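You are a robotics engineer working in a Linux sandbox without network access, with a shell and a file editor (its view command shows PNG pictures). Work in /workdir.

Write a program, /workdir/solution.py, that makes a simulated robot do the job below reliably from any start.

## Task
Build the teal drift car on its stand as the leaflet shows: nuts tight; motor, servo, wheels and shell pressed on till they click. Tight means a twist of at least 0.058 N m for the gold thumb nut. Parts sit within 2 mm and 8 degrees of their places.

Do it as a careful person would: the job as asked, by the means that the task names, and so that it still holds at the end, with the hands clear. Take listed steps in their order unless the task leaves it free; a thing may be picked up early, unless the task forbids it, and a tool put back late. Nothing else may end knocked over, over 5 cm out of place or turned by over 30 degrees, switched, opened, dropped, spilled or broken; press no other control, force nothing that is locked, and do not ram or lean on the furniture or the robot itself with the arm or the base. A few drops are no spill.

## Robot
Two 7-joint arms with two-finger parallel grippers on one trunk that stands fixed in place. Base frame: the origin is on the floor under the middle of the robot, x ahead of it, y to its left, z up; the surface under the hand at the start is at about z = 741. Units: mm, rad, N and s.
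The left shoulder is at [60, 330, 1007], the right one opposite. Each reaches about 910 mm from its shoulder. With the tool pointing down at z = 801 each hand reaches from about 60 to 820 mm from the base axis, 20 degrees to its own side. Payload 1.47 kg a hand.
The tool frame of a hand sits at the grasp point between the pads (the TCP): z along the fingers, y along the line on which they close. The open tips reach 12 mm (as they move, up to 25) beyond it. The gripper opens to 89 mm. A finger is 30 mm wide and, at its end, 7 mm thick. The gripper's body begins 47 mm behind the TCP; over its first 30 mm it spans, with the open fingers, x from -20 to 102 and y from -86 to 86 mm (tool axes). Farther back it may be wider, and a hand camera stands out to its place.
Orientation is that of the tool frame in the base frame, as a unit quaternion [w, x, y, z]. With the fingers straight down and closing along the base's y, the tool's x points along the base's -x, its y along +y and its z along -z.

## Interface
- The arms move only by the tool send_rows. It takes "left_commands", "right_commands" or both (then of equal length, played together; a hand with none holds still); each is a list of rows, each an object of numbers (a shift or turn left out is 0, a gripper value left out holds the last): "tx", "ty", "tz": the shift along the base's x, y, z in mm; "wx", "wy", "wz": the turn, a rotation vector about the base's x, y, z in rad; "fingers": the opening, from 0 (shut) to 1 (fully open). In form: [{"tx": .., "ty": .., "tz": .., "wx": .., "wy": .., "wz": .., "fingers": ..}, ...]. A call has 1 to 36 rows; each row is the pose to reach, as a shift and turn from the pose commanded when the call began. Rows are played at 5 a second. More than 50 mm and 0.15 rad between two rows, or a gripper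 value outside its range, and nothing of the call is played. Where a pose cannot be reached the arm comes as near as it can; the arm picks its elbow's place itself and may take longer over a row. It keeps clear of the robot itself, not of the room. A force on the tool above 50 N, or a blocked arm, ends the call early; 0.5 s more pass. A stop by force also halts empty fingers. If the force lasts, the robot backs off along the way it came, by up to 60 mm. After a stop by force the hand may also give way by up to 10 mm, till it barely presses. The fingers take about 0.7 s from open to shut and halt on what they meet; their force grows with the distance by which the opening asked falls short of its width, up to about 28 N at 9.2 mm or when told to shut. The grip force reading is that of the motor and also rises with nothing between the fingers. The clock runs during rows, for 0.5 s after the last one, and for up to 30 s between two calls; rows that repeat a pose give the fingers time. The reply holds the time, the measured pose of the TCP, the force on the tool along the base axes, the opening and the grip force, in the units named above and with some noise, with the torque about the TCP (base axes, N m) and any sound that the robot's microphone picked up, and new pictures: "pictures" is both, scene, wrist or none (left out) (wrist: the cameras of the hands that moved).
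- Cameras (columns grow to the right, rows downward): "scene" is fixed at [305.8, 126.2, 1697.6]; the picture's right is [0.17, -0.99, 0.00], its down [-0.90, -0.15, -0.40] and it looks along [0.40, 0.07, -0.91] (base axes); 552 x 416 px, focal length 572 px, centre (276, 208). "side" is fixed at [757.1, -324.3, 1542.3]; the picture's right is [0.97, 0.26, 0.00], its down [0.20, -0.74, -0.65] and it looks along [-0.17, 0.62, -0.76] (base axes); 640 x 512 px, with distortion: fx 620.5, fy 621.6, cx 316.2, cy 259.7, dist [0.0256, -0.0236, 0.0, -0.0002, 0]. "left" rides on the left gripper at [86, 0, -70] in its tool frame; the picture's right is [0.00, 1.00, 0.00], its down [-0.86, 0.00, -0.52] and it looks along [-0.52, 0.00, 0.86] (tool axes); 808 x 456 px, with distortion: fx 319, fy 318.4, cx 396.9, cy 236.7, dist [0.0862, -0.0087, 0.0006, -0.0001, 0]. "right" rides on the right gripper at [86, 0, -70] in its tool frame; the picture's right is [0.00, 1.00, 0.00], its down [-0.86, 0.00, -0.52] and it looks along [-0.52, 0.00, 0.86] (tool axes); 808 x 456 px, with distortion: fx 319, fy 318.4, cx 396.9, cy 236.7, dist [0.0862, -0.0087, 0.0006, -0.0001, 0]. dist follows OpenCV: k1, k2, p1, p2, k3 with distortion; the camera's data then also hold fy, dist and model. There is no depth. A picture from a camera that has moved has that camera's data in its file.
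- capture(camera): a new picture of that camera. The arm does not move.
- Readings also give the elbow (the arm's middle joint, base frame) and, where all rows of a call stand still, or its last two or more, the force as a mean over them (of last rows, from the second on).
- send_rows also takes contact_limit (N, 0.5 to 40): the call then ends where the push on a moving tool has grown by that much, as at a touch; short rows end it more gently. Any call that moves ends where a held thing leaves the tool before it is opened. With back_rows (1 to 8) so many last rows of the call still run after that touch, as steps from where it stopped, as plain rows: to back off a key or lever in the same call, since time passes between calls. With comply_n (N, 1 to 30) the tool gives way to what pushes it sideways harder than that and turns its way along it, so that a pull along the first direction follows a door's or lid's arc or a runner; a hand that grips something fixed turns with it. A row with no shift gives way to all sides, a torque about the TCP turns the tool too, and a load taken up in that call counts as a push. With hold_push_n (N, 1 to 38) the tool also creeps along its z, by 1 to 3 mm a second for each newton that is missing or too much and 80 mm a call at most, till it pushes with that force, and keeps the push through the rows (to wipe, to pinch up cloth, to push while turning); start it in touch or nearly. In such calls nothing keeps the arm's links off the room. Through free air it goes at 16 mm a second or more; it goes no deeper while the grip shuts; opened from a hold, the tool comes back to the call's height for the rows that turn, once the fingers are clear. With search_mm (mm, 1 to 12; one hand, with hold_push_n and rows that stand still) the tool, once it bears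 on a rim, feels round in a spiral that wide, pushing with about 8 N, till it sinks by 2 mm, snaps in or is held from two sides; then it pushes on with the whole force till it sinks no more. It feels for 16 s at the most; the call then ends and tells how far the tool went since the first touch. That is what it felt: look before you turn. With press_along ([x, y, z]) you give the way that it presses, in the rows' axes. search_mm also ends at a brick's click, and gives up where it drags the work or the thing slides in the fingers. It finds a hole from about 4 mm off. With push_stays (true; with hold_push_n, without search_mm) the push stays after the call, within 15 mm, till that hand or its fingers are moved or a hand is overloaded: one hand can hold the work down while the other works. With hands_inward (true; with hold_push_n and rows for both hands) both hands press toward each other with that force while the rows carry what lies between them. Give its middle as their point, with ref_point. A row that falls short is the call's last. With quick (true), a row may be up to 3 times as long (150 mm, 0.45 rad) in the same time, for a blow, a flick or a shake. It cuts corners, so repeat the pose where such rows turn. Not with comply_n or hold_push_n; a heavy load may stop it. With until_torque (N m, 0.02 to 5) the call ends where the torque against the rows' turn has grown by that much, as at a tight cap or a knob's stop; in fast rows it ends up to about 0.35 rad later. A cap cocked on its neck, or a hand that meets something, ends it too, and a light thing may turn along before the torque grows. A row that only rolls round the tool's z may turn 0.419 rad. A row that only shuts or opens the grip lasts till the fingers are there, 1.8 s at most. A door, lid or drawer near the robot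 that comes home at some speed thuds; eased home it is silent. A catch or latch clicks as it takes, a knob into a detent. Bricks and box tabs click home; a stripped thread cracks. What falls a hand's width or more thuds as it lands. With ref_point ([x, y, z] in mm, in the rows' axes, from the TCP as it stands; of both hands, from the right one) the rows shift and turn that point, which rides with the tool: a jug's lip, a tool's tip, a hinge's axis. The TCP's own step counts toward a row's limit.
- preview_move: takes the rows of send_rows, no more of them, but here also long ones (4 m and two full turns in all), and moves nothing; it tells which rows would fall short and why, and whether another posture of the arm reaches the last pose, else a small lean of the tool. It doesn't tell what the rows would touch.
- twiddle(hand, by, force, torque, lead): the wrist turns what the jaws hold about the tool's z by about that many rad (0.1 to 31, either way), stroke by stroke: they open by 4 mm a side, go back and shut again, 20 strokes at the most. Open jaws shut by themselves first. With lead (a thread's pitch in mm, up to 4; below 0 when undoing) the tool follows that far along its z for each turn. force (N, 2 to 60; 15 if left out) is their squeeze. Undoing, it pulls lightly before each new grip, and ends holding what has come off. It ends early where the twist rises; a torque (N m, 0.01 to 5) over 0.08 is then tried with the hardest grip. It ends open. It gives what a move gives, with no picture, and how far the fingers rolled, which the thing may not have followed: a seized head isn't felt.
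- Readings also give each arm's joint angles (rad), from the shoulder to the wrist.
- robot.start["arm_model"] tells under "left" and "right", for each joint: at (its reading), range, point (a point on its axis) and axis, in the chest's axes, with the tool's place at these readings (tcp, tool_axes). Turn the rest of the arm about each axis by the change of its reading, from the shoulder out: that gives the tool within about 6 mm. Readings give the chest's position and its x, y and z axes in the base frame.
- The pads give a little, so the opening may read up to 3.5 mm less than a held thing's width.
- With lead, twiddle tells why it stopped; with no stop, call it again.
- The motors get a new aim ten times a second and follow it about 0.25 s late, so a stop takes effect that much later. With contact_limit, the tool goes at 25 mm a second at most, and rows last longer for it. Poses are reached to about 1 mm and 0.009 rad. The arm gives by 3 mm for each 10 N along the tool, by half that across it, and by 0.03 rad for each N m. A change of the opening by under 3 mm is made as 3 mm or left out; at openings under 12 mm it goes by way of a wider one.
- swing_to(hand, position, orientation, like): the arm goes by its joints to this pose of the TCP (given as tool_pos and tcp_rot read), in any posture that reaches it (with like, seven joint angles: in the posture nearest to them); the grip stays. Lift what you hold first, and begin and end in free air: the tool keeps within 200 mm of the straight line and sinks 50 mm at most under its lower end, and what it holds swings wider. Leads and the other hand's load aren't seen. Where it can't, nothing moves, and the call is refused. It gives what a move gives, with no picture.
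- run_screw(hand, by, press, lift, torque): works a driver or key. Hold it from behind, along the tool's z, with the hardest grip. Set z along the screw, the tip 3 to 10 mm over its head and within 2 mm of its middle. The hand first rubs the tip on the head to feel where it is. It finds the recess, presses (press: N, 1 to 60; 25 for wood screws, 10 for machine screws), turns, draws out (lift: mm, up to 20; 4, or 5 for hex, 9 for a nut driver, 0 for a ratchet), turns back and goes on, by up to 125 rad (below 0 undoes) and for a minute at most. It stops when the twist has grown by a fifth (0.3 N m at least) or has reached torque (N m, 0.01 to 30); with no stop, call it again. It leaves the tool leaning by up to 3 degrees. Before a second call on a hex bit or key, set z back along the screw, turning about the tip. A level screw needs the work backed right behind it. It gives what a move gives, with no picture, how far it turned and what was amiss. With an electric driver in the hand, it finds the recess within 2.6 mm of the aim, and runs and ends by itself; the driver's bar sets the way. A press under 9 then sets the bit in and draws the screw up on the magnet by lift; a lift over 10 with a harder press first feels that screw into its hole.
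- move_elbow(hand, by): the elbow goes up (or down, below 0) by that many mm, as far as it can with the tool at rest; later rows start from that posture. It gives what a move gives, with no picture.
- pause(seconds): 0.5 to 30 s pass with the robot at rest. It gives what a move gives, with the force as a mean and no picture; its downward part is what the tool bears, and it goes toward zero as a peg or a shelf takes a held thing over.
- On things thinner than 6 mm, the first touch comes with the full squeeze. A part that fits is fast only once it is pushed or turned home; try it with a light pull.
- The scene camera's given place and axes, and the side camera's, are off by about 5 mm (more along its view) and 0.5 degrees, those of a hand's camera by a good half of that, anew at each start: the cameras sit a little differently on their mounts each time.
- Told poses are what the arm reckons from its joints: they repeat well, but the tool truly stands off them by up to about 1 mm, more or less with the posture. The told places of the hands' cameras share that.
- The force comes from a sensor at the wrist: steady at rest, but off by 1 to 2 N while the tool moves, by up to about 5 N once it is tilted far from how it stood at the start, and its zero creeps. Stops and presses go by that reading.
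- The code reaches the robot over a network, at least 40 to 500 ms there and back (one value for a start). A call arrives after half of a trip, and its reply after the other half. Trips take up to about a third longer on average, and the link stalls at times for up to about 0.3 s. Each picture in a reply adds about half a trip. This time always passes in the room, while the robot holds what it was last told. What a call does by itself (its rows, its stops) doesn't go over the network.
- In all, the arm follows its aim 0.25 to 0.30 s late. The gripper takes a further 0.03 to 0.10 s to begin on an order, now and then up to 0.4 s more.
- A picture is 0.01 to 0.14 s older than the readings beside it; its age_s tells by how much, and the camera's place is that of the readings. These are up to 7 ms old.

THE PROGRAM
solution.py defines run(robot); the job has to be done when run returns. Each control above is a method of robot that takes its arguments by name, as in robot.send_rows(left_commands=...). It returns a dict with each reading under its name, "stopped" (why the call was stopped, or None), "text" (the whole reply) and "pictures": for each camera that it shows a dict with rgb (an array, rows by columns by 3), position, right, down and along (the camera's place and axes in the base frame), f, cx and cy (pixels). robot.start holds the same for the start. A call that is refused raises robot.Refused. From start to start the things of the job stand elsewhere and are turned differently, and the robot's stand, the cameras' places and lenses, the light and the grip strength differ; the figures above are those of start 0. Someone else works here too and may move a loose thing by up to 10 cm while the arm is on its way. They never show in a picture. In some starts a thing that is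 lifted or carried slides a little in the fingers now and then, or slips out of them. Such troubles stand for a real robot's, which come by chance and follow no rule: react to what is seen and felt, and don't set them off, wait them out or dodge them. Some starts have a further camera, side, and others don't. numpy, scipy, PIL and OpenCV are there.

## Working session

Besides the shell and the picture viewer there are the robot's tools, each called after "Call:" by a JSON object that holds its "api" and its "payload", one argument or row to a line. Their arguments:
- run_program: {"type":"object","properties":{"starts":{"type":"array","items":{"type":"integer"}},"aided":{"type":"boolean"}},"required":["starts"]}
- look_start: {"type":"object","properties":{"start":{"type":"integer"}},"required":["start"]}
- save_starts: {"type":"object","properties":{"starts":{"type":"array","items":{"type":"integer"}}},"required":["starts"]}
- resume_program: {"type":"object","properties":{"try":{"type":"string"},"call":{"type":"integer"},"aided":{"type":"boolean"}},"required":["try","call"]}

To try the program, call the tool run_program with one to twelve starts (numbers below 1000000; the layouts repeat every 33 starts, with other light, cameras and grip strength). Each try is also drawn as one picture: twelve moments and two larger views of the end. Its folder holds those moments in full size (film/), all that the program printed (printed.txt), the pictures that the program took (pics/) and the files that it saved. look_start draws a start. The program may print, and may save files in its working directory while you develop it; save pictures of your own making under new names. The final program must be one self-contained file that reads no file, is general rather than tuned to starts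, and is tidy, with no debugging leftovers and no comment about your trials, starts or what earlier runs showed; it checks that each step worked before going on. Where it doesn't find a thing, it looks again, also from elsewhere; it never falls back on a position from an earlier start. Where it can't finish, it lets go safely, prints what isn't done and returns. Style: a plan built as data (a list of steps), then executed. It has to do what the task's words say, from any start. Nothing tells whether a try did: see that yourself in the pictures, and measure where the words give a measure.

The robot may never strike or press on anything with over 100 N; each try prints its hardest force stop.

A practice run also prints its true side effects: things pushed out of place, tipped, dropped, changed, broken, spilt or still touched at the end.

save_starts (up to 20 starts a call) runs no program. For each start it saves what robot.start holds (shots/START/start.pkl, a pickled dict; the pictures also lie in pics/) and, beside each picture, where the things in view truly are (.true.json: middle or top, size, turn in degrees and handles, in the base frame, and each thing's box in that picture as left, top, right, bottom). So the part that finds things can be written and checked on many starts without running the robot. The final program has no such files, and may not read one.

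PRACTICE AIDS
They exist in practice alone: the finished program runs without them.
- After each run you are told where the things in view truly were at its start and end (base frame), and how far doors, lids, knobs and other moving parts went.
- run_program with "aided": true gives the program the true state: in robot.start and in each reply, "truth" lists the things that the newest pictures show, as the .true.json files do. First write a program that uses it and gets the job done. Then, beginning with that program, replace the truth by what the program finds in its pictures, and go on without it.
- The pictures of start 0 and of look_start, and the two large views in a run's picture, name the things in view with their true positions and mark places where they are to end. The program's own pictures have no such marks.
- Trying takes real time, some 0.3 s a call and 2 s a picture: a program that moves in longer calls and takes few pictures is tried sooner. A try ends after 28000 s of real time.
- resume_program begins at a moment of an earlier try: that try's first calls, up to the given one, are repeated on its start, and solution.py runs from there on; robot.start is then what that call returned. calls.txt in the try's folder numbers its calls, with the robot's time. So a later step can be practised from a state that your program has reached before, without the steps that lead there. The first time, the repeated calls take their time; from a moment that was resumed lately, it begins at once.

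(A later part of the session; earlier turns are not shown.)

```bash
cd /workdir && cat src/e_arm.py src/f_plan.py
```

```text
# ---------------------------------------------------------------- boxes and the robot's own shape

class Boxes:
    """Oriented boxes, made from (x, y, z) ranges in a frame."""

    def __init__(self, spans=(), frame=np.eye(4)):
        spans = np.array(spans, float).reshape(-1, 3, 2)
        self.centres, self.halves = apply(frame, spans.mean(2)), np.ptp(spans, axis=2) / 2
        self.axes = np.broadcast_to(frame[:3, :3], (len(spans), 3, 3))

    def __add__(self, other):
        total = Boxes()
        for name in ('centres', 'halves', 'axes'):
            setattr(total, name, np.concatenate([getattr(self, name), getattr(other, name)]))
        return total

    def distance(self, points):
        """From each point to each box."""
        x, y, z = (abs(points @ axis.T - (axis * self.centres).sum(1)) - half
                   for axis, half in zip(self.axes.transpose(2, 0, 1), self.halves.T))
        outside = np.sqrt(np.maximum(x, 0) ** 2 + np.maximum(y, 0) ** 2 + np.maximum(z, 0) ** 2)
        return outside + np.minimum(np.maximum(np.maximum(x, y), z), 0)

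    def clearance(self, spans, frames, most=20):
        """The least gap to boxes with these ranges in each of the frames, by separating axes."""
        own = Boxes(spans)
        centres = own.centres @ frames[:, :3, :3].transpose(0, 2, 1) + frames[:, None, :3, 3]
        frame, mine, other = np.nonzero(self.distance(centres) - np.linalg.norm(own.halves, axis=1)[:, None] < most)
        turn = np.tensordot(frames[:, :3, :3], self.axes, (1, 1))[frame, :, other].transpose(1, 2, 0).copy()
        offset = np.einsum('nck,nc->kn', frames[frame, :3, :3], self.centres[other] - centres[frame, mine])
        a, b, size = own.halves.T[:, mine], self.halves.T[:, other], abs(turn)
        gaps = np.maximum(abs(offset) - a - (size * b).sum(1),
                          abs((offset[:, None] * turn).sum(0)) - b - (size * a[:, None]).sum(0)).max(0)
        near, one, two = gaps < most, [1, 2, 0], [2, 0, 1]
        turn, size, offset, a, b = turn[..., near], size[..., near], offset[:, None, near], a[:, None, near], b[:, near]
        edges = (abs(offset[two] * turn[one] - offset[one] * turn[two]) - a[one] * size[two] - a[two] * size[one]
                 - b[one] * size[:, two] - b[two] * size[:, one] - 1e-3) / np.sqrt(np.maximum(1 - size ** 2, 1e-8))
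        edges[size > 0.9999] = -np.inf
        least = np.full(len(frames), float(most))
        np.minimum.at(least, frame[near], np.maximum(gaps[near], edges.max((0, 1))))
        return least


WIDEST = 88.8
STRAIGHT = 0.62
CAMERA = pose((86.3, 0, -69.7), orthonormal(np.array([Y, (-0.856, 0, -0.517), (-0.517, 0, 0.856)]).T))
LINKS = [(1, (0, 0, 0), (0, 75, 0), 55), (1, (0, 80, 20), (0, 80, 110), 50), (1, (0, 80, 110), (0, 0, 190), 50),
         (2, (0, 0, 190), (52, 0, 293), 52), (3, (52, 0, 293), (52, 75, 293), 50), (3, (52, 75, 293), (0, 75, 370), 48),
         (3, (0, 75, 370), (-25, 0, 400), 48), (4, (-25, 0, 400), (-25, 0, 480), 45),
         (4, (-25, 0, 480), (-25, 68, 570), 32), (4, (-25, 62, 570), (-25, 62, 645), 36),
         (5, (-25, 0, 635), (-101, 0, 635), 50), (6, (-101, 0, 610), (-101, 0, 730), 42)]


def tip_depth(width):
    """How far the finger tips reach beyond the TCP at that opening."""
    return np.sqrt(55 ** 2 - (width / 2 - 8.93) ** 2) - 29.74


def pad_spans(narrow, wide):
    """The room that the pads take as they move between two openings, in the tool's frame."""
    depths = tip_depth(np.linspace(narrow, wide, 5))
    tip, root, inner, outer = depths.max(), depths.min() - 39, narrow / 2, wide / 2
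    layers = [(15, outer + 6.5, tip - 2.5), (12.5, outer + 6.5, tip), (8.5, outer + 11.5, tip - 7.5)]
    return [(both(x), (s * inner, s * y), (root, z)) for x, y, z in layers for s in (-1, 1)]


def hand_spans(narrow, wide):
    """The same for the whole hand; all but the pads are given some mm to spare."""
    tip = tip_depth(np.linspace(narrow, wide, 5)).max()
    levers = [(both(x), (s * (narrow / 2 - 1), s * (wide / 2 + y)), (-90, tip - z))
              for x, y, z in ((16, 21, 39), (16, 34, 47), (10, 52, 57)) for s in (-1, 1)]
    return pad_spans(narrow, wide) + levers + [
        (both(26), both(53), (-80, -44)), (both(36), both(53), (-160, -80)), ((-59, 0), both(20), (-125, -75)),
        ((0, 80), both(10), (-130, -82)), ((64, 107), both(19), (-102, -59))]


class Kinematics:
    """An arm's joints as screws, taken back to the posture in which all of them read zero."""

    def __init__(self, model, chest):
        self.limits = np.array(model['range'], float)
        self.set_screws(unit(np.array(model['axis'], float)), np.array(model['point'], float) + chest)
        back = self.links(-np.array([model['at']], float))[0]
        self.tool = back[6] @ pose(np.array(model['tcp']) + chest, orthonormal(np.array(model['tool_axes']).T))
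        self.set_screws((back[:, :3, :3] @ self.axes[..., None])[..., 0],
                        np.array([apply(frame, point) for frame, point in zip(back, self.points)]))
        self.shoulder = self.points[1]
        mirror = np.array([1, np.sign(self.shoulder[1]), 1])
        balls = [(link - 1, *(self.shoulder + mirror * point), 1, radius)
                 for link, start, stop, radius in LINKS for point in np.linspace(start, stop, 4)]
        self.balls = np.array(balls)

    def set_screws(self, axes, points):
        self.axes, self.points, self.screws = axes, points, np.zeros((7, 4, 4))
        self.screws[:, :3, :3] = np.cross(np.eye(3), axes[:, None])
        self.screws[:, :3, 3] = np.cross(points, axes)

    def links(self, joints):
        """How each link has moved from the zero posture, for each row of joint angles."""
        angles = joints[..., None, None]
        moves = np.eye(4) + np.sin(angles) * self.screws + (1 - np.cos(angles)) * (self.screws @ self.screws)
        for k in range(1, 7):
            moves[:, k] = moves[:, k - 1] @ moves[:, k]
        return moves

    def forward(self, joints):
        """The tool's poses and Jacobians."""
        links = self.links(joints)
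        tools = links[:, 6] @ self.tool
        axes = (links[..., :3, :3] @ self.axes[..., None])[..., 0]
        points = (links[..., :3, :3] @ self.points[..., None])[..., 0] + links[..., :3, 3]
        return tools, np.concatenate([np.cross(axes, tools[:, None, :3, 3] - points), axes], 2).transpose(0, 2, 1)

    def seeds(self, goals, swivel):
        """Postures to start the search from: elbow up, the tool down and turned like the goal."""
        side, away = self.axes[0, 2], goals[:, :3, 3] - self.shoulder
        joints = np.tile([0, 0.5, swivel, 1.5, 0, 1.1, 0], (len(goals), 1))
        joints[:, 0] = np.sign(side) * heading(away.T) - 0.7 * swivel
        relative = self.forward(joints)[0][:, :3, :3].transpose(0, 2, 1) @ goals[:, :3, :3]
        roll = np.arctan2(relative[:, 1, 0] - relative[:, 0, 1], relative[:, 0, 0] + relative[:, 1, 1])
        joints[:, 6] = roll * np.sign(self.axes[6] @ self.tool[:3, 2])
        return joints

    def solve(self, goals, joints, rounds=12):
        """Postures for the goals that keep the third joint of the given ones, and which of them get there."""
        joints, free = np.array(joints, float), [0, 1, 3, 4, 5, 6]
        for _ in range(rounds):
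            tools, slopes = self.forward(joints)
            slopes = slopes[:, :, free] / np.repeat([300, 1], 3)[:, None]
            errors = np.c_[(goals[:, :3, 3] - tools[:, :3, 3]) / 300,
                           Rotation.from_matrix(goals[:, :3, :3] @ tools[:, :3, :3].transpose(0, 2, 1)).as_rotvec()]
            across, size = slopes.transpose(0, 2, 1), (errors ** 2).sum(1)
            step = np.linalg.solve(across @ slopes + (1e-4 + 0.1 * size[:, None, None]) * np.eye(6),
                                   across @ errors[..., None])[..., 0]
            joints[:, free] += step / np.maximum(1, abs(step).max(1, keepdims=True) / 0.5)
            joints = np.clip(joints, self.limits[:, 0] + 0.1, self.limits[:, 1] - 0.1)
            joints[:, 3] = np.maximum(joints[:, 3], STRAIGHT)
        return joints, size < 1e-6

    def gaps(self, joints, boxes):
        """The gap to the boxes all along the arm's links, for each posture."""
        centres = self.links(joints)[:, self.balls[:, 0].astype(int), :3] @ self.balls[:, 1:5, None]
        return boxes.distance(centres[..., 0]).min(2) - self.balls[:, 5]


# ---------------------------------------------------------------- moving an arm

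class Arm:
    """One arm: where it was sent (`aim`), where it is (`tool`), what it holds (`load`), feels and hears.

    The told place of its camera is truer than that of its tool; `bias` carries the one over to the other.
    """

    def __init__(self, robot, hand):
        self.robot, self.hand = robot, hand
        self.model = Kinematics(robot.start['arm_model'][hand], np.round(robot.start['chest position']))
        self.mount, self.calibrated = np.eye(4), False
        self.zero, self.bias, self.load, self.sounds = np.zeros(3), np.zeros(3), None, []
        self.note(robot.start)
        self.aim, self.opening = self.tool, WIDEST

    def note(self, reply):
        def read(name):
            return np.array(reply[f'{self.hand}_{name}'], float)

        self.tool = pose(read('tool_pos') + self.bias, Rotation.from_quat(np.roll(read('tcp_rot'), -1)).as_matrix())
        self.joints, self.width = read('joint angles'), float(read('gripper_width'))
        self.raw_force, self.torque, self.stopped = read('wrist_force'), read('ft_torque'), reply.get('stopped')
        self.sounds += re.findall('[a-z]+', str(reply.get('heard') or ''))

    def call(self, control, may_stop=False, **arguments):
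        try:
            self.note(getattr(self.robot, control)(**arguments))
        except self.robot.Refused as refusal:
            raise Trouble(f'a move was refused ({refusal})') from None
        if self.load and ('left the tool' in (self.stopped or '') or self.width < self.load.grip.width - 7):
            self.aim, self.load.held, self.load = self.tool, None, None
            raise Mishap('the part slipped out of the fingers')
        if self.stopped and not may_stop:
            self.aim = self.tool
            raise Trouble(self.stopped.split(';')[0])

    @property
    def force(self):
        return self.raw_force - self.zero

    @property
    def clicked(self):
        return bool({'snap', 'click'} & set(self.sounds))

    def tare(self):
        self.zero = self.raw_force

    def follow(self, path, openings=(), **limits):
        """Sends the tool through these poses, one a row. Returns whether it got to the end within the limits."""
        rows = [dict(zip(('tx', 'ty', 'tz', 'wx', 'wy', 'wz'), np.r_[
            target[:3, 3] - self.aim[:3, 3], rotvec(target[:3, :3] @ self.aim[:3, :3].T)].tolist())) for target in path]
        for row, opening in zip(rows, openings):
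            self.opening = float(np.clip(opening, 0, WIDEST))
            row['fingers'] = self.opening / WIDEST
        self.call('send_rows', bool(limits), **{f'{self.hand}_commands': rows}, **limits)
        if self.stopped:
            passed = [at for ends in zip([self.aim] + path, path) for at in [ends[0]] + self.line(*ends, 1, 0.01)]
            path = [min(passed, key=lambda at: np.linalg.norm(step_between(at, self.tool)))]
        self.aim = path[-1]
        return not self.stopped

    @staticmethod
    def line(start, stop, speed, turn_step=0.12):
        """The poses of a straight move at that many mm a second."""
        shift, turn = stop[:3, 3] - start[:3, 3], rotvec(stop[:3, :3] @ start[:3, :3].T)
        count = int(np.ceil(max(np.linalg.norm(shift) * 5 / speed, np.linalg.norm(turn) / turn_step, 1)))
        return [pose(start[:3, 3] + shift * k / count, rot(turn * k / count) @ start[:3, :3])
                for k in range(1, count + 1)]

    def move(self, *goals, speed=100, **limits):
        path = [self.aim]
        for goal in goals:
            path += self.line(path[-1], goal, speed)
        path = path[1:] + path[-1:]
        return all(self.follow(path[k:k + 36], **limits) for k in range(0, len(path), 36))

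    def grip(self, opening):
        self.follow([self.aim] * 2, [opening] * 2)

    def swing(self, goal, joints):
        quaternion = np.roll(Rotation.from_matrix(goal[:3, :3]).as_quat(), 1)
        self.call('swing_to', hand=self.hand, position=(goal[:3, 3] - self.bias).tolist(),
                  orientation=quaternion.tolist(), like=joints.tolist())
        self.aim = goal

    def twiddle(self, by, torque, lead):
        """Turns what is between the fingers, and lets go. Returns whether the twist rose to that torque."""
        self.call('twiddle', True, hand=self.hand, by=float(by), torque=torque, lead=lead)
        self.aim, self.opening = self.tool, self.width
        return 'rose to the torque' in (self.stopped or '')

    def lean(self, push, square):
        """Changes the aim so that the tool pushes with that force, and keeps it turned like `square`."""
        change, along = push + self.force, self.tool[:3, 2]
        slopes = self.model.forward(self.joints[None])[1][0]
        give = slopes @ slopes[:3].T @ change / 1e6
        shift = give[:3] + 0.15 * change + 0.1 * along * (along @ change)
        turn = rot(give[3:] + 0.7 * rotvec(square[:3, :3] @ self.tool[:3, :3].T))
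        self.move(pose(self.aim[:3, 3] + shift, turn @ self.aim[:3, :3]), speed=15)

    def look(self):
        """A picture from the hand's camera, with the fingers as screens."""
        view = View(self.robot.capture(camera=self.hand)['pictures'][self.hand], self.mount)
        view.tool = view.told @ inv(CAMERA)
        change = view.tool[:3, 3] - self.tool[:3, 3]
        self.tool, self.aim, self.bias = view.tool, shifted(self.aim, change), self.bias + change
        fingers = [block(*span, 'black') for span in hand_spans(self.width, self.width)[:10]]
        view.screens = [(Shape(fingers, spacing=50), view.tool)]
        return view


# ---------------------------------------------------------------- the workplace

FINGERS_DOWN = np.diag([1.0, -1, -1])
TABLE_LEVEL = 742
HOVER = 45
PAD_SETBACK = 1.2
MOST_FALL = 14
PINCH = 2  # how far the finger tips aim into the mat to pinch up something thin


@dataclass(eq=False)
class Thing:
    """Something that was seen, and what it rests in. While a hand has it by a grip, `held` is its pose in the
    tool's frame; once it is on the car, `seat` tells where."""
    kind: Kind
    frame: np.ndarray
    views: list = field(default_factory=list)
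    support: 'Thing' = None
    grip: Grip = None
    held: np.ndarray = None
    seat: 'Seat' = None

    @property
    def middle(self):
        return apply(self.frame, self.kind.middle)

    def rest(self):
        """The way in which it lies on the table."""
        ups = (self.frame @ self.kind.turns())[:, 2, :3]
        return max(self.kind.rests, key=lambda rest: (ups @ rest[2, :3]).max() - rest[2, 3])

    def better_rests(self):
< truncated lines 292-382 >
...e = np.mean(np.clip(np.minimum(sideways, deep) + 0.5, 0, 1) * np.clip((sideways + deep - 1) / 2, 0, 1), 1)
        for k in np.flatnonzero(((share > 0.3) | (share * grip.area > 45)) & (abs(slide) < length.max() / 2)):
            poses.append(pose(middle + axes @ [offset[k], 0, depth[k] - tip_depth(grip.width)], axes))
            costs.append(3 * (1 - share[k]) + 0.05 * (abs(offset[k]) + abs(slide)))
    return np.array(poses), np.array(costs)


def hand_costs(obstacles, spans, passed, least):
    """What it costs to bring the hand through each row of poses: infinite where it has less room than `least`."""
    gaps = np.full(len(passed), 4.0)
    for k in range(passed.shape[1]):
        index = np.flatnonzero(gaps > least)
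        gaps[index] = np.minimum(gaps[index], obstacles.clearance(spans, passed[index, k], 4))
    return np.where(gaps > least, 1.6 * ((4 - gaps) / 3.5) ** 3, np.inf)


def sight_costs(obstacles, tools, targets):
    """What it costs that something stands between the hand's camera and what it is to look at."""
    eyes = (tools @ CAMERA)[:, :3, 3]
    points = targets[:, None] + np.linspace(0.2, 0.8, 9)[:, None] * (eyes - targets)[:, None]
    return 1.5 * np.clip(1 - obstacles.distance(points).min((1, 2)) / 12, 0, 1)


def arm_costs(arm, room, tools, hovers):
    """What it costs the arm to be at each tool pose and its hover, and its posture at the hover."""
    costs, postures, furniture = np.full(len(tools), np.inf), np.zeros((len(tools), 7)), room.furniture()
    in_reach = np.ones(len(tools), bool)
    for swivel in (0, -0.4, 0.4, -0.8, 0.8, -1.2):
        index = np.flatnonzero(in_reach & (costs > abs(swivel) + 0.2))
        if not len(index):
            break
        down, there = arm.model.solve(tools[index], arm.model.seeds(tools[index], swivel))
        up, above = arm.model.solve(hovers[index], down, 6)
        gap = np.minimum(arm.model.gaps(down, furniture), arm.model.gaps(up, furniture)).min(1)
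        bend = np.minimum(down[:, 3], up[:, 3])
        cost = (abs(swivel) + np.clip(1 - (gap - 14) / 10, 0, 1) + 4 * np.maximum(abs(down[:, 6]) - 2.7, 0)
                + 3 * np.maximum(0.85 - bend, 0))
        better = there & above & (gap > 14) & (cost < costs[index])
        costs[index[better]], postures[index[better]], in_reach[index] = cost[better], up[better], bend > STRAIGHT
    return costs, postures


def stances(arm, room, thing, frames, grasp_poses, costs, spans, way=None, aside=(0, 0, 0), window=0.5, least=0.3):
    """The stances for a thing at one of these poses and in one of these grasps, down to `window` behind the best.

    `way` holds the shifts by which the thing leaves a seat. Without it the thing is on the table, and leaves
    upward, then back along the tool and `aside`.
    """
    if not len(grasp_poses):
        return []
    tools = (frames[None] @ grasp_poses[:, None]).reshape(-1, 4, 4)
    tilt = np.arccos(np.clip(-tools[:, 2, 2], -1, 1))
    totals = np.broadcast_to(costs.reshape(len(grasp_poses), -1), (len(grasp_poses), len(frames))).ravel()
    totals = totals + np.where(tilt < 95 * DEG, 1.2 * tilt + 1.5 * tilt ** 2, np.inf)
    order, obstacles, found = np.argsort(totals)[:np.isfinite(totals).sum()], room.obstacles(thing), []
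    for index in np.split(order, range(300, len(order), 300)):
        if not len(index) or totals[index[0]] > min([stance.cost for stance in found], default=np.inf) + window:
            break
        passed, carried = (np.repeat(at[:, None], 4 if way is None else len(way) + 1, 1)
                           for at in (tools[index], frames[index % len(frames)]))
        back = unit(Z * 0.3 + aside - tools[index, None, :3, 2])
        for poses in (passed, carried):
            poses[:, 1:, :3, 3] += Z * 12 + back * [[0], [16], [HOVER - 12]] if way is None else way
        totals[index] += hand_costs(obstacles, spans, passed, least + 0.5 * (way is None))
        if way is None:
            totals[index] += hand_costs(obstacles, thing.kind.spans, carried[:, 2:], 0.5)
        index, passed = index[np.isfinite(totals[index])], passed[np.isfinite(totals[index])]
        extra, postures = arm_costs(arm, room, passed[:, 0], passed[:, -1])
        if way is None:
            extra += sight_costs(obstacles, passed[:, 1], frames[index % len(frames), :3] @ [*thing.kind.middle, 1])
        found += [Stance(arm, frames[k % len(frames)], grasp_poses[k // len(frames)], path, joints, totals[k] + more)
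                  for k, path, joints, more in zip(index, passed, postures, extra) if np.isfinite(more)]
    return sorted(found, key=lambda stance: stance.cost)


def cheapest_grasps(found):
    """The different grasps among these stances, each with its least cost."""
    best = {}
    for stance in found:
        best.setdefault(stance.grasp.tobytes(), stance)
    return np.array([s.grasp for s in best.values()]).reshape(-1, 4, 4), np.array([s.cost for s in best.values()])


def route(arm, room, goal, joints):
    """Poses and postures to swing through so that the arm, the hand and its load keep clear."""
    obstacles, furniture = room.obstacles(), room.furniture()
    spans = hand_spans(min(arm.width, arm.opening), max(arm.width, arm.opening))

    def gaps(tools):
        gap = obstacles.clearance(spans, tools)
        return np.minimum(gap, obstacles.clearance(arm.load.kind.spans, tools @ arm.load.held)) if arm.load else gap

    def raised(frame, posture):
        inward = unit((arm.model.shoulder - frame[:3, 3]) * [1, 1, 0])
        frames = [shifted(frame, up * Z + back * inward) for up, back in ((25, 0), (55, 0), (40, 15), (120, 30))]
        high = pose((480, 0.55 * arm.model.shoulder[1], room.level + 250), frame[:3, :3])
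        frames = np.array(frames + [high, pose(high[:3, 3], FINGERS_DOWN)])
        postures, there = arm.model.solve(frames, np.vstack([[posture] * 5, arm.model.seeds(frames[5:], 0)]), 25)
        return list(zip(frames[there], postures[there]))

    def risk(start, stop):
        """Zero where the swing has all the room wanted, which is less near the two ends of the way."""
        postures = np.linspace(start, stop, 30)
        tools = arm.model.forward(postures)[0]
        if not (arm.model.gaps(postures, furniture) > link_gaps).all():
            return np.inf
        wanted = (end_gaps - 2 + 0.3 * np.linalg.norm(tools[:, None, :3, 3] - ends[:, :3, 3], axis=2)).min(1)
        room_left = gaps(tools)
        if (room_left < min(end_gaps.min() - 2, 1.5)).any():
            return np.inf
        return max((np.minimum(wanted, 16) - room_left).max(), 0)

    nodes = [(arm.tool, arm.joints), (goal, joints)]
    ends, end_postures = (np.array(column) for column in zip(*nodes))
    end_gaps, link_gaps = gaps(ends), np.minimum(arm.model.gaps(end_postures, furniture).min(0) - 4, 10)
    nodes += raised(*nodes[0]) + raised(*nodes[1])
    queue, done = [(0, [0], True)], set()
    while queue:
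        length, path, checked = heapq.heappop(queue)
        here = path[-1]
        if here in done or np.isinf(length):
            continue
        if not checked:
            heapq.heappush(queue, (length + risk(nodes[path[-2]][1], nodes[here][1]), path, True))
            continue
        if here == 1:
            return [nodes[k] for k in path[1:]]
        done.add(here)
        for k in set(range(len(nodes))) - done:
            rise = abs(nodes[k][0][2, 3] - nodes[here][0][2, 3])
            cost = 0.4 + abs(nodes[k][1] - nodes[here][1]).max() + rise / 100
            heapq.heappush(queue, (length + cost, path + [k], False))
    raise Trouble('no clear way for the arm')


@dataclass(eq=False)
class Seat:
    """Where a part goes, in the car's frame. The part first meets it `entry` mm out, and has found its way in
    once it is less than `caught` mm out; the fingers bring it to `short` mm out. Then the grasps to consider,
    and the force to feel the way in with."""
    kind: Kind
    frame: np.ndarray
    entry: float
    caught: float
    short: float = 0
    out: np.ndarray = field(default_factory=lambda: Z)
    grips: int = 1
    pitches: tuple = tuple(range(-50, 51, 10))
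    offsets: tuple = (0, -3, 3, -6, 6, -9, 9)
    push: float = 5

    def way(self, car):
        """The shifts by which the part comes off, the last one to where it hovers."""
        clear = self.out * (self.entry + 2.5)
        lift = Z * (22 if self.out[2] else 34)
        return np.array([clear / 2, clear, clear + lift / 2, clear + lift]) @ car[:3, :3].T


def seat_stances(arm, room, thing, seat, grasp_poses, costs, width, window=0.5, least=0.3):
    frames = room.car @ shifted(seat.frame, seat.out * seat.short) @ thing.kind.turns()
    return stances(arm, room, thing, frames, grasp_poses, costs, hand_spans(width, width + 5), seat.way(room.car),
                   window=window, least=least)


def take_stances(arm, room, thing, grip, grasp_poses, costs, window=0.5):
    """The ways to take a thing where it lies by one of these grasps, best first."""
    leans = np.array(grip.leans) * DEG
    pivot = pose(Z * (tip_depth(grip.width) - np.mean(grip.depths)))
    rolls = np.array([pivot @ pose(turn=X * lean) @ inv(pivot) for lean in leans])
    grasp_poses, costs = (grasp_poses[:, None] @ rolls).reshape(-1, 4, 4), (costs[:, None] + 8 * abs(leans)).ravel()
    found = []
    for (spare, penalty), aside in itertools.product(((12, 0), (6, 0.7)), room.ways_out(thing)):
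        opening = min(grip.width + spare, WIDEST)
        options = stances(arm, room, thing, thing.frame @ thing.kind.turns(), grasp_poses,
                          costs + penalty + 0.3 * aside.any(), hand_spans(grip.width, opening), aside=aside, window=window)
        found += [replace(stance, thing=thing, grip=grip, opening=opening) for stance in options]
    return sorted(found, key=lambda stance: stance.cost)


def direct_takes(arm, room, things, seat):
    """The ways to take one of these things so that it can go straight on the seat, best first."""
    found = []
    for grip in seat.kind.grips[:seat.grips]:
        options = seat_stances(arm, room, things[0], seat, *grasps(seat.kind, grip, seat.pitches, seat.offsets),
                               grip.width, 2.5)
        for thing in things if options else ():
            found += take_stances(arm, room, thing, grip, *cheapest_grasps(options))
    return sorted(found, key=lambda stance: stance.cost)


def free_spots(room, thing, shoulder):
    """Places in front of the stand with much room round them and within easy reach of that shoulder, best first."""
    spots = np.array([(x, y, 0) for x in range(430, 700, 15) for y in range(-260, 190, 15)], float)
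    spots += [0, room.car[1, 3], room.level + 25]
    size = np.linalg.norm(np.ptp(thing.kind.shape.corners, axis=0)[:2]) / 2
    others = sum([other.boxes() for other in room.things if other is not thing], Boxes(CHASSIS.spans, room.car))
    gaps = others.distance(spots).min(1) - size
    margins = np.array([room.mat_margin(spot) for spot in spots])
    costs = (np.maximum(70 - gaps, 0) / 15 + 0.7 * (margins < 0) + 3 * (abs(margins) < 0.6 * size + 6)
             + np.linalg.norm((spots - thing.middle)[:, :2], axis=1) / 400
             + np.maximum(np.linalg.norm((spots - shoulder)[:, :2], axis=1) - 660, 0) / 10)
    chosen = []
    for k in np.argsort(costs):
        if gaps[k] > 10 and all(np.linalg.norm(spots[k] - spot) > 60 for spot, _ in chosen):
            chosen.append((spots[k], costs[k]))
    return [(np.array([*spot[:2], room.surface(spot)]), cost) for spot, cost in chosen[:6]]


def laid(kind, rest, place, yaw):
    """The pose of a thing that lies in that way with its middle over the place."""
    turn = rot(Z * yaw) @ rest[:3, :3]
    return pose(place - (turn @ kind.middle) * [1, 1, 0] + Z * (rest[2, 3] - (kind.shape.corners @ turn[2]).min()), turn)


def tipping_angle(kind, rest, axis):
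    """How far a thing that lies in that way may lean about one of its axes and still settle back."""
    frame = laid(kind, rest, 0 * Z, 0)
    corners = apply(frame, kind.shape.corners)
    foot = corners[corners[:, 2] < 0.3] @ np.cross(Z, frame[:3, axis])
    return np.arctan2(abs(foot).max(), apply(frame, kind.middle)[2])


def lay_stances(arm, room, thing, rest, grip, grasp_poses, costs, shoulder):
    """The best ways to lay a thing down in that way, with room round it and handy for that shoulder.

    Where the hand would meet the table first, it lets go with the thing leaning or a little short.
    """
    kind, spans, spots = thing.kind, hand_spans(grip.width, grip.width + 8), free_spots(room, thing, shoulder)
    table, releases, found = Boxes([(both(500), both(500), (-99, 0))]), [], []
    for lean in (0, -0.4, 0.4, -0.75, 0.75):
        leaning = rest @ pose(turn=np.eye(3)[grip.axis] * lean * tipping_angle(kind, rest, grip.axis))
        falls = 2 * np.ceil(np.maximum(1 - table.clearance(spans, laid(kind, leaning, 0 * Z, 0) @ grasp_poses), 0) / 2)
        releases += [(bool(lean or fall) + 1.5 * abs(lean) + 0.25 * fall, leaning, fall, falls == fall)
                     for fall in np.unique(falls[falls <= MOST_FALL])]
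    for penalty, leaning, fall, chosen in sorted(releases, key=lambda release: release[0]) if spots else ():
        if found and found[0].cost < penalty + costs[chosen].min() + 1:
            continue
        frames = np.array([laid(kind, leaning, place + fall * Z, yaw * DEG) for place, _ in spots for yaw in range(0, 360, 30)])
        extra = np.repeat([cost for _, cost in spots], 12) + [0.25 * kind.apart(thing.frame, at)[1] for at in frames]
        options = stances(arm, room, thing, frames, grasp_poses[chosen], costs[chosen, None] + extra + penalty, spans, window=0)
        found = sorted(found + [replace(stance, settles=penalty > 0) for stance in options[:1]], key=lambda stance: stance.cost)
    return found


def relocation(arms, room, thing, rest):
    """The best stances to take a thing where it lies and to lay it in that way where the first arm has it handy."""
    least, best = np.inf, None
    for arm, grip in itertools.product(arms, thing.kind.grips):
        penalty = 1.5 * (arm is not arms[0])
        if penalty + 1.5 < least:
            poses, costs = grasps(thing.kind, grip, range(-180, 180, 10), range(-10, 11, 5), (0, -15, 15))
            lean = 0 if rest is thing.rest() else 0.75 * tipping_angle(thing.kind, rest, grip.axis)
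            tilts = np.maximum(np.arccos(np.clip(-poses[:, :3, 2] @ rest[2, :3], -1, 1)) - lean, 0)
            upward = (tilts < (80 if lean else 60) * DEG) & (abs(rest[2, grip.axis]) < 0.5)
            takes = take_stances(arm, room, thing, grip, poses[upward], costs[upward] + penalty, 4 if lean else 0.8)
            lays = lay_stances(arm, room, thing, rest, grip, *cheapest_grasps(takes), arms[0].model.shoulder)
            if lays and lays[0].cost < least:
                least, best = lays[0].cost, (next(t for t in takes if np.allclose(t.grasp, lays[0].grasp)), lays[0])
    return best
```

```bash
cd /workdir && sed -n 20,135p src/f_plan.py; cat src/g_find.py
```

```text
    support: 'Thing' = None
    grip: Grip = None
    held: np.ndarray = None
    seat: 'Seat' = None

    @property
    def middle(self):
        return apply(self.frame, self.kind.middle)

    def rest(self):
        """The way in which it lies on the table."""
        ups = (self.frame @ self.kind.turns())[:, 2, :3]
        return max(self.kind.rests, key=lambda rest: (ups @ rest[2, :3]).max() - rest[2, 3])

    def better_rests(self):
        """The ways to lie that are nearer to the kind's first and best one."""
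        best = self.kind.rests[0][2, :3]
        return [rest for rest in self.kind.rests if (rest - self.rest())[2, :3] @ best > 0.5]

    def boxes(self):
        return Boxes(self.kind.spans, self.frame)


class Room:
    """The stand with what is round it, and the things on the table."""
    MAT = ((-165, 185), both(340))
    STAND_HEIGHT = 55

    def __init__(self, car):
        self.car, self.level, self.things = car, car[2, 3] - self.STAND_HEIGHT, []

    def furniture(self, pinch=0):
        """The table, the wall, the leaflets that lean back behind the mat, and the next workplace."""
        corner = pose((*self.car[:2, 3], self.level))
        flat = [(both(900), both(1500), (-100, -pinch)), (both(900), (355, 500), (0, 1200)),
                ((-180, 205), (-1500, -412), (0, 50)), ((85, 160), (-480, -412), (0, 175))]
        leaning = [((0, 150), span, (0, 350)) for span in (both(190), (-900, -470))]
        return Boxes(flat, corner) + Boxes(leaning, corner @ pose((205, 0, -2), Y * 38 * DEG))

    def obstacles(self, without=None):
        others = [thing.boxes() for thing in self.things if thing is not without and thing.held is None]
        return sum(others, self.furniture(self.pinch(without) if without else 0) + Boxes(CHASSIS.spans, self.car))

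    def pinch(self, thing):
        return (PINCH + self.level - self.surface(thing.middle)) * (thing.middle[2] < self.level + 2.2)

    def screens(self, *without):
        """What may stand between a camera and the thing looked at."""
        return [(CHASSIS.shape, self.car)] + [(thing.kind.shape, thing.frame) for thing in self.things
                                              if thing not in without and thing.held is None]

    def count(self, kind):
        return sum(thing.kind is kind for thing in self.things)

    def holds(self, place):
        """Whether a place is on this workplace's part of the table."""
        x, y = (place - self.car[:3, 3])[:2]
        return -395 < y < 355 and -400 < x < (215 if abs(y) < 180 else 330)

    def ways_out(self, thing):
        """How a thing may swerve as it is lifted: not at all, or away from the car where it lies close to that."""
        x, y, _ = thing.middle - self.car[:3, 3]
        away = np.array([x - np.clip(x, -55, 55), y, 0])
        return [0 * away] + [1.5 * unit(away)] * bool(np.linalg.norm(away) < 60)

    def mat_margin(self, place):
        """How far inside the mat's edge a place is."""
        return min(min(at - low, high - at) for at, (low, high) in zip(place - self.car[:3, 3], self.MAT))

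    def surface(self, place):
        return self.level - 2 * (self.mat_margin(place) < 0)


# ---------------------------------------------------------------- grasps and ways

@dataclass
class Stance:
    """An arm at a thing: the thing's pose, the tool's pose in the thing's frame, the tool's path from there
    to where it hovers, and the posture at that hover."""
    arm: Arm
    frame: np.ndarray
    grasp: np.ndarray
    path: np.ndarray
    joints: np.ndarray
    cost: float
    thing: Thing = None
    grip: Grip = None
    opening: float = WIDEST
    settles: bool = False


def grasps(kind, grip, pitches, offsets, slides=(0,)):
    """Tool poses on a grip, in the part's frame, and what each costs for the part of the faces that it misses.

    The tool is pitched about the grip's axis and offset along its own x, at places slid along the faces' length.
    """
    across, length = np.eye(3)[grip.axis], np.ptp(grip.face, axis=0)
    offset, depth = (np.ravel(values) for values in np.meshgrid(offsets, grip.depths))
    poses, costs = [], []
    for side, pitch, slide in itertools.product((1, -1) if kind.spins == 1 else (1,), pitches, slides):
        along = rot(across * pitch * DEG) @ -Z
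        axes = np.array([np.cross(side * across, along), side * across, along]).T
        middle = grip.face.mean(0) + slide * np.eye(3)[length.argmax()]
        face = (grip.face - middle) @ axes
        sideways, deep = 15 - abs(face[:, 0] - offset[:, None]), depth[:, None] - PAD_SETBACK - face[:, 2]
        share = np.mean(np.clip(np.minimum(sideways, deep) + 0.5, 0, 1) * np.clip((sideways + deep - 1) / 2, 0, 1), 1)
        for k in np.flatnonzero(((share > 0.3) | (share * grip.area > 45)) & (abs(slide) < length.max() / 2)):
            poses.append(pose(middle + axes @ [offset[k], 0, depth[k] - tip_depth(grip.width)], axes))
            costs.append(3 * (1 - share[k]) + 0.05 * (abs(offset[k]) + abs(slide)))
    return np.array(poses), np.array(costs)


def hand_costs(obstacles, spans, passed, least):
    """What it costs to bring the hand through each row of poses: infinite where it has less room than `least`."""
    gaps = np.full(len(passed), 4.0)
    for k in range(passed.shape[1]):


# ---------------------------------------------------------------- finding things

LEAST_EVIDENCE, GOOD_EVIDENCE = 0.2, 0.35
MIRRORING = {'gold'}
TELLING = 5  # how much more a small piece of another colour counts: it tells which way round a part lies


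def sampled(image, pixels):
    pixels = pixels.astype(np.float32)
    return cv2.remap(image, pixels[..., 0], pixels[..., 1], cv2.INTER_LINEAR)


def find_car(views, around, reach, step):
    """The chassis as a dark cross with two blue blocks on it, within reach of a place."""
    def grid(xs, ys, z):
        return [(x, y, z) for x in xs for y in ys]

    blocks = grid((-50, -41, 42, 50), (-6, 0, 6), 14.9)
    plate = grid((-68, -58, -32, -8, 12, 34, 62), (-10, 10), FLOOR) + grid((-8, 12), (-19, 19), FLOOR)
    beside = grid((-80, 80), (-10, 10), 0) + grid((-62, 66), (-25, 25), 0)
    places = np.array(grid(*[np.arange(-reach, reach, step)] * 2, 0)) + around
    scores = sum(sign * sampled(view.match(colour), view.project(places[:, None] + points)).mean(1) for view in views
                 for sign, colour, points in ((2, 'azure', blocks), (1, 'black', plate), (-1, 'black', beside)))
    return fit_edges(views, CHASSIS.shape, pose(places[scores.argmax()]), (3, 3, 1, 0.5, 0.5, 3))


def fill(image, pixels, value):
    cv2.fillConvexPoly(image, cv2.convexHull(np.round(16 * pixels).astype(np.int32)), value, shift=4)


def outlines(view, shape, frame):
    """Each solid of a shape with its corners in the picture, the farthest first."""
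    corners = apply(frame, shape.corners)
    stops = np.cumsum([solid.ends.size // 3 for solid in shape.solids])[:-1]
    parts = zip(shape.solids, np.split(corners, stops), np.split(view.project(corners), stops))
    return sorted(parts, key=lambda part: -np.linalg.norm(part[1].mean(0) - view.eye))


class Search:
    """Looks for one kind of part by its colours. What known things cover above that level counts for nothing."""

    def __init__(self, kind, views, screens, level):
        self.kind, self.views, self.screens, self.open = kind, views, screens, {}
        self.colours = sorted({solid.colour for solid in kind.shape.solids} & {*PAINTS, 'black'})
        for view in views:
            self.open[view] = np.ones(view.size[::-1], np.float32)
            for screen in view.screens + screens:
                for _, corners, pixels in outlines(view, *screen):
                    if corners[:, 2].max() > level:
                        fill(self.open[view], pixels, 0)

    def evidence(self, view, frame, reach=0):
        """For each shift of up to `reach` px: the pixels for the part less those against it, and how many show."""
        parts = outlines(view, self.kind.shape, frame)
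        pixels = np.vstack([part[2] for part in parts])
        low, high = np.floor(pixels.min(0)).astype(int) - 4, np.ceil(pixels.max(0)).astype(int) + 5
        labels = np.zeros((high - low)[::-1], np.uint8)
        for solid, _, pixels in parts:
            fill(labels, pixels - low, 2 + self.colours.index(solid.colour) if solid.colour in self.colours else 1)
        for patch in self.kind.shape.patches:
            if patch.normal @ (apply(inv(frame), view.eye) - patch.outline[0]) > 0:
                fill(labels, view.project(apply(frame, patch.outline)) - low, 1)
        rim = (cv2.dilate(labels, np.ones((7, 7))) > 0) & (labels == 0)

        def crop(image):
            return cv2.warpAffine(image, np.c_[np.eye(2), reach - low], tuple(high - low + 2 * reach), flags=0)

        def summed(values, mask):
            return cv2.matchTemplate(shown * values, mask.astype(np.float32), cv2.TM_CCORR)

        shown = crop(self.open[view])
        total = 0
        for k, colour in enumerate(self.colours):
            match = crop(view.match(colour))
            weight = 1 if colour in (self.kind.colour, 'black') else TELLING
            total += weight * summed(match if colour in MIRRORING else 1.5 * match - 0.5, labels == 2 + k)
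        return total - summed(crop(view.match(self.kind.colour)), rim), summed(1, labels > 1)

    def score(self, frame):
        """The evidence of all views in square mm, and as a share of what should show."""
        middle, sums = apply(frame, self.kind.middle), np.zeros(2)
        for view in self.views:
            if (abs(view.project(middle) / view.size - 0.5) < 0.52).all():
                sums += np.ravel(self.evidence(view, frame)) / view.scale(middle) ** 2
        return sums[0], sums[0] / (sums[1] + 0.15 * self.kind.area)

    def blobs(self, level):
        """Patches of the part's colour, the largest first: their view and their middle on that level."""
        found = []
        for view in self.views:
            mask = cv2.morphologyEx((view.match(self.kind.colour) * self.open[view] > 0.5).astype(np.uint8),
                                    cv2.MORPH_OPEN, np.ones((2, 2)))
            _, _, stats, centres = cv2.connectedComponentsWithStats(cv2.morphologyEx(mask, cv2.MORPH_CLOSE, np.ones((4, 4))))
            places = view.on_level(centres, level)
            shares = stats[:, 4] / view.scale(places) ** 2 / self.kind.area
            found += [(share, view, place) for share, place in zip(shares[1:], places[1:]) if 0.2 < share < 3]
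        return [blob[1:] for blob in sorted(found, key=lambda blob: -min(blob[0], 1 / blob[0]))]

    def guesses(self, view, frames, count=4):
        """The likeliest of these poses in one view, each moved on its level to where it fits best."""
        found = []
        for frame in frames:
            middle = apply(frame, self.kind.middle)
            reach = int(0.35 * self.kind.size * view.scale(middle))
            _, best, _, at = cv2.minMaxLoc(self.evidence(view, frame, reach)[0])
            found.append((best, shifted(frame, view.on_level(view.project(middle) + at - reach, middle[2])[0] - middle)))
        chosen = []
        for _, frame in sorted(found, key=lambda guess: -guess[0]):
            if len(chosen) < count and all(self.kind.apart(frame, other)[1] > 0.5 for other in chosen):
                chosen.append(frame)
        return chosen


def settle(room, kind, views, frame, screens, far, lying=True):
    """Refines the pose of a thing on the table, up to about `far` mm; over the mat's edge it may lie aslant."""
    middle = apply(frame, kind.middle)
    level = lying and not -kind.size / 2 < room.mat_margin(middle) < 3
    spread = freedoms(frame, (far, far, 0.2, 0.3, 0.3, 3 * far) if level else (far, far, 1, 4, 4, 3 * far))
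    reach = far * max(view.scale(middle) for view in views if view.shows(middle)[0] or view is views[-1])
    return fit_edges(views, kind.shape, frame, spread, screens, np.geomspace(max(reach, 2.5), 1.5, 4))[0]


def evidence(kind, views, frame, screens=()):
    """The share of a part's colours that shows where it would be in that pose."""
    return Search(kind, views, list(screens), apply(frame, kind.middle)[2]).score(frame)[1]


def spokes_side(views, frame, screens):
    """Above zero where the white spokes of a wheel are on the side that its z points to; the other face is dark."""
    rings, total = np.vstack([circle(0 * Z, radius, 2, 24) for radius in (2, 4, 6, 8)]), 0
    for view in views:
        facing = unit(apply(inv(frame), view.eye))[2]
        points = apply(frame, np.c_[rings, np.full(len(rings), 4.25 * np.sign(facing))])
        if abs(facing) > 0.2 and view.shows(points, screens).all():
            total += facing * np.clip(sampled(view.hsv()[2], view.project(points)[None]).mean() - 0.31, -0.12, 0.12)
    return total


def find_in_rack(room, rack, views):
    """The wheels that stand in a rack."""
    screens = room.screens(rack)
    frames = [rack.frame @ pose((x, 0, 16.45), X * np.pi / 2) for x in both(22.1)]
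    frames = [frame for frame in frames if evidence(WHEEL, views, frame, screens) > LEAST_EVIDENCE]
    sides = np.array([spokes_side(views, frame, screens) for frame in frames])
    return [Thing(WHEEL, frame @ (UPRIGHT if side + 0.3 * sides.sum() > 0 else OVER), list(views), rack)
            for frame, side in zip(frames, sides)]


def find_lying(room, kind, views, count, rests):
    """Up to that many things of a kind that lie on the table in one of these ways, the surest first."""
    if count <= 0:
        return []
    screens = room.screens()
    level = room.level + kind.middle[2] - kind.shape.corners[:, 2].min() + max(rest[2, 3] for rest in rests)
    search, found = Search(kind, views, screens, level), []

    def known(place, things):
        return any(np.linalg.norm((place - thing.middle)[:2]) < 0.5 * kind.size for thing in things)

    for view, place in search.blobs(level):
        if not room.holds(place) or known(place, [thing for share, thing in found if share > GOOD_EVIDENCE]):
            continue
        place[2] = room.surface(place)
        options = []
        for rest in rests:
            yaws = np.arange(0, 360 / kind.spins if abs(rest[2, 2]) > 0.9 else 360, 15) * DEG
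            options += search.guesses(view, [laid(kind, rest, place, yaw) for yaw in yaws], 2)
        scored = sorted(((*search.score(frame), frame) for frame in options), key=lambda option: -option[0])
        if scored[0][1] > LEAST_EVIDENCE / 2:
            options = [settle(room, kind, views, frame, screens, 2.5) for _, _, frame in scored[:3]]
            frame = max(options, key=lambda frame: search.score(frame)[0] * (1 + 0.05 * (frame[2, 2] > 0.9)))
            found.append((search.score(frame)[1], Thing(kind, frame, list(views))))
    chosen = []
    for share, thing in sorted(found, key=lambda pair: -pair[0]):
        if share > GOOD_EVIDENCE and not known(thing.middle, chosen):
            chosen.append(thing)
    return chosen[:count]
```

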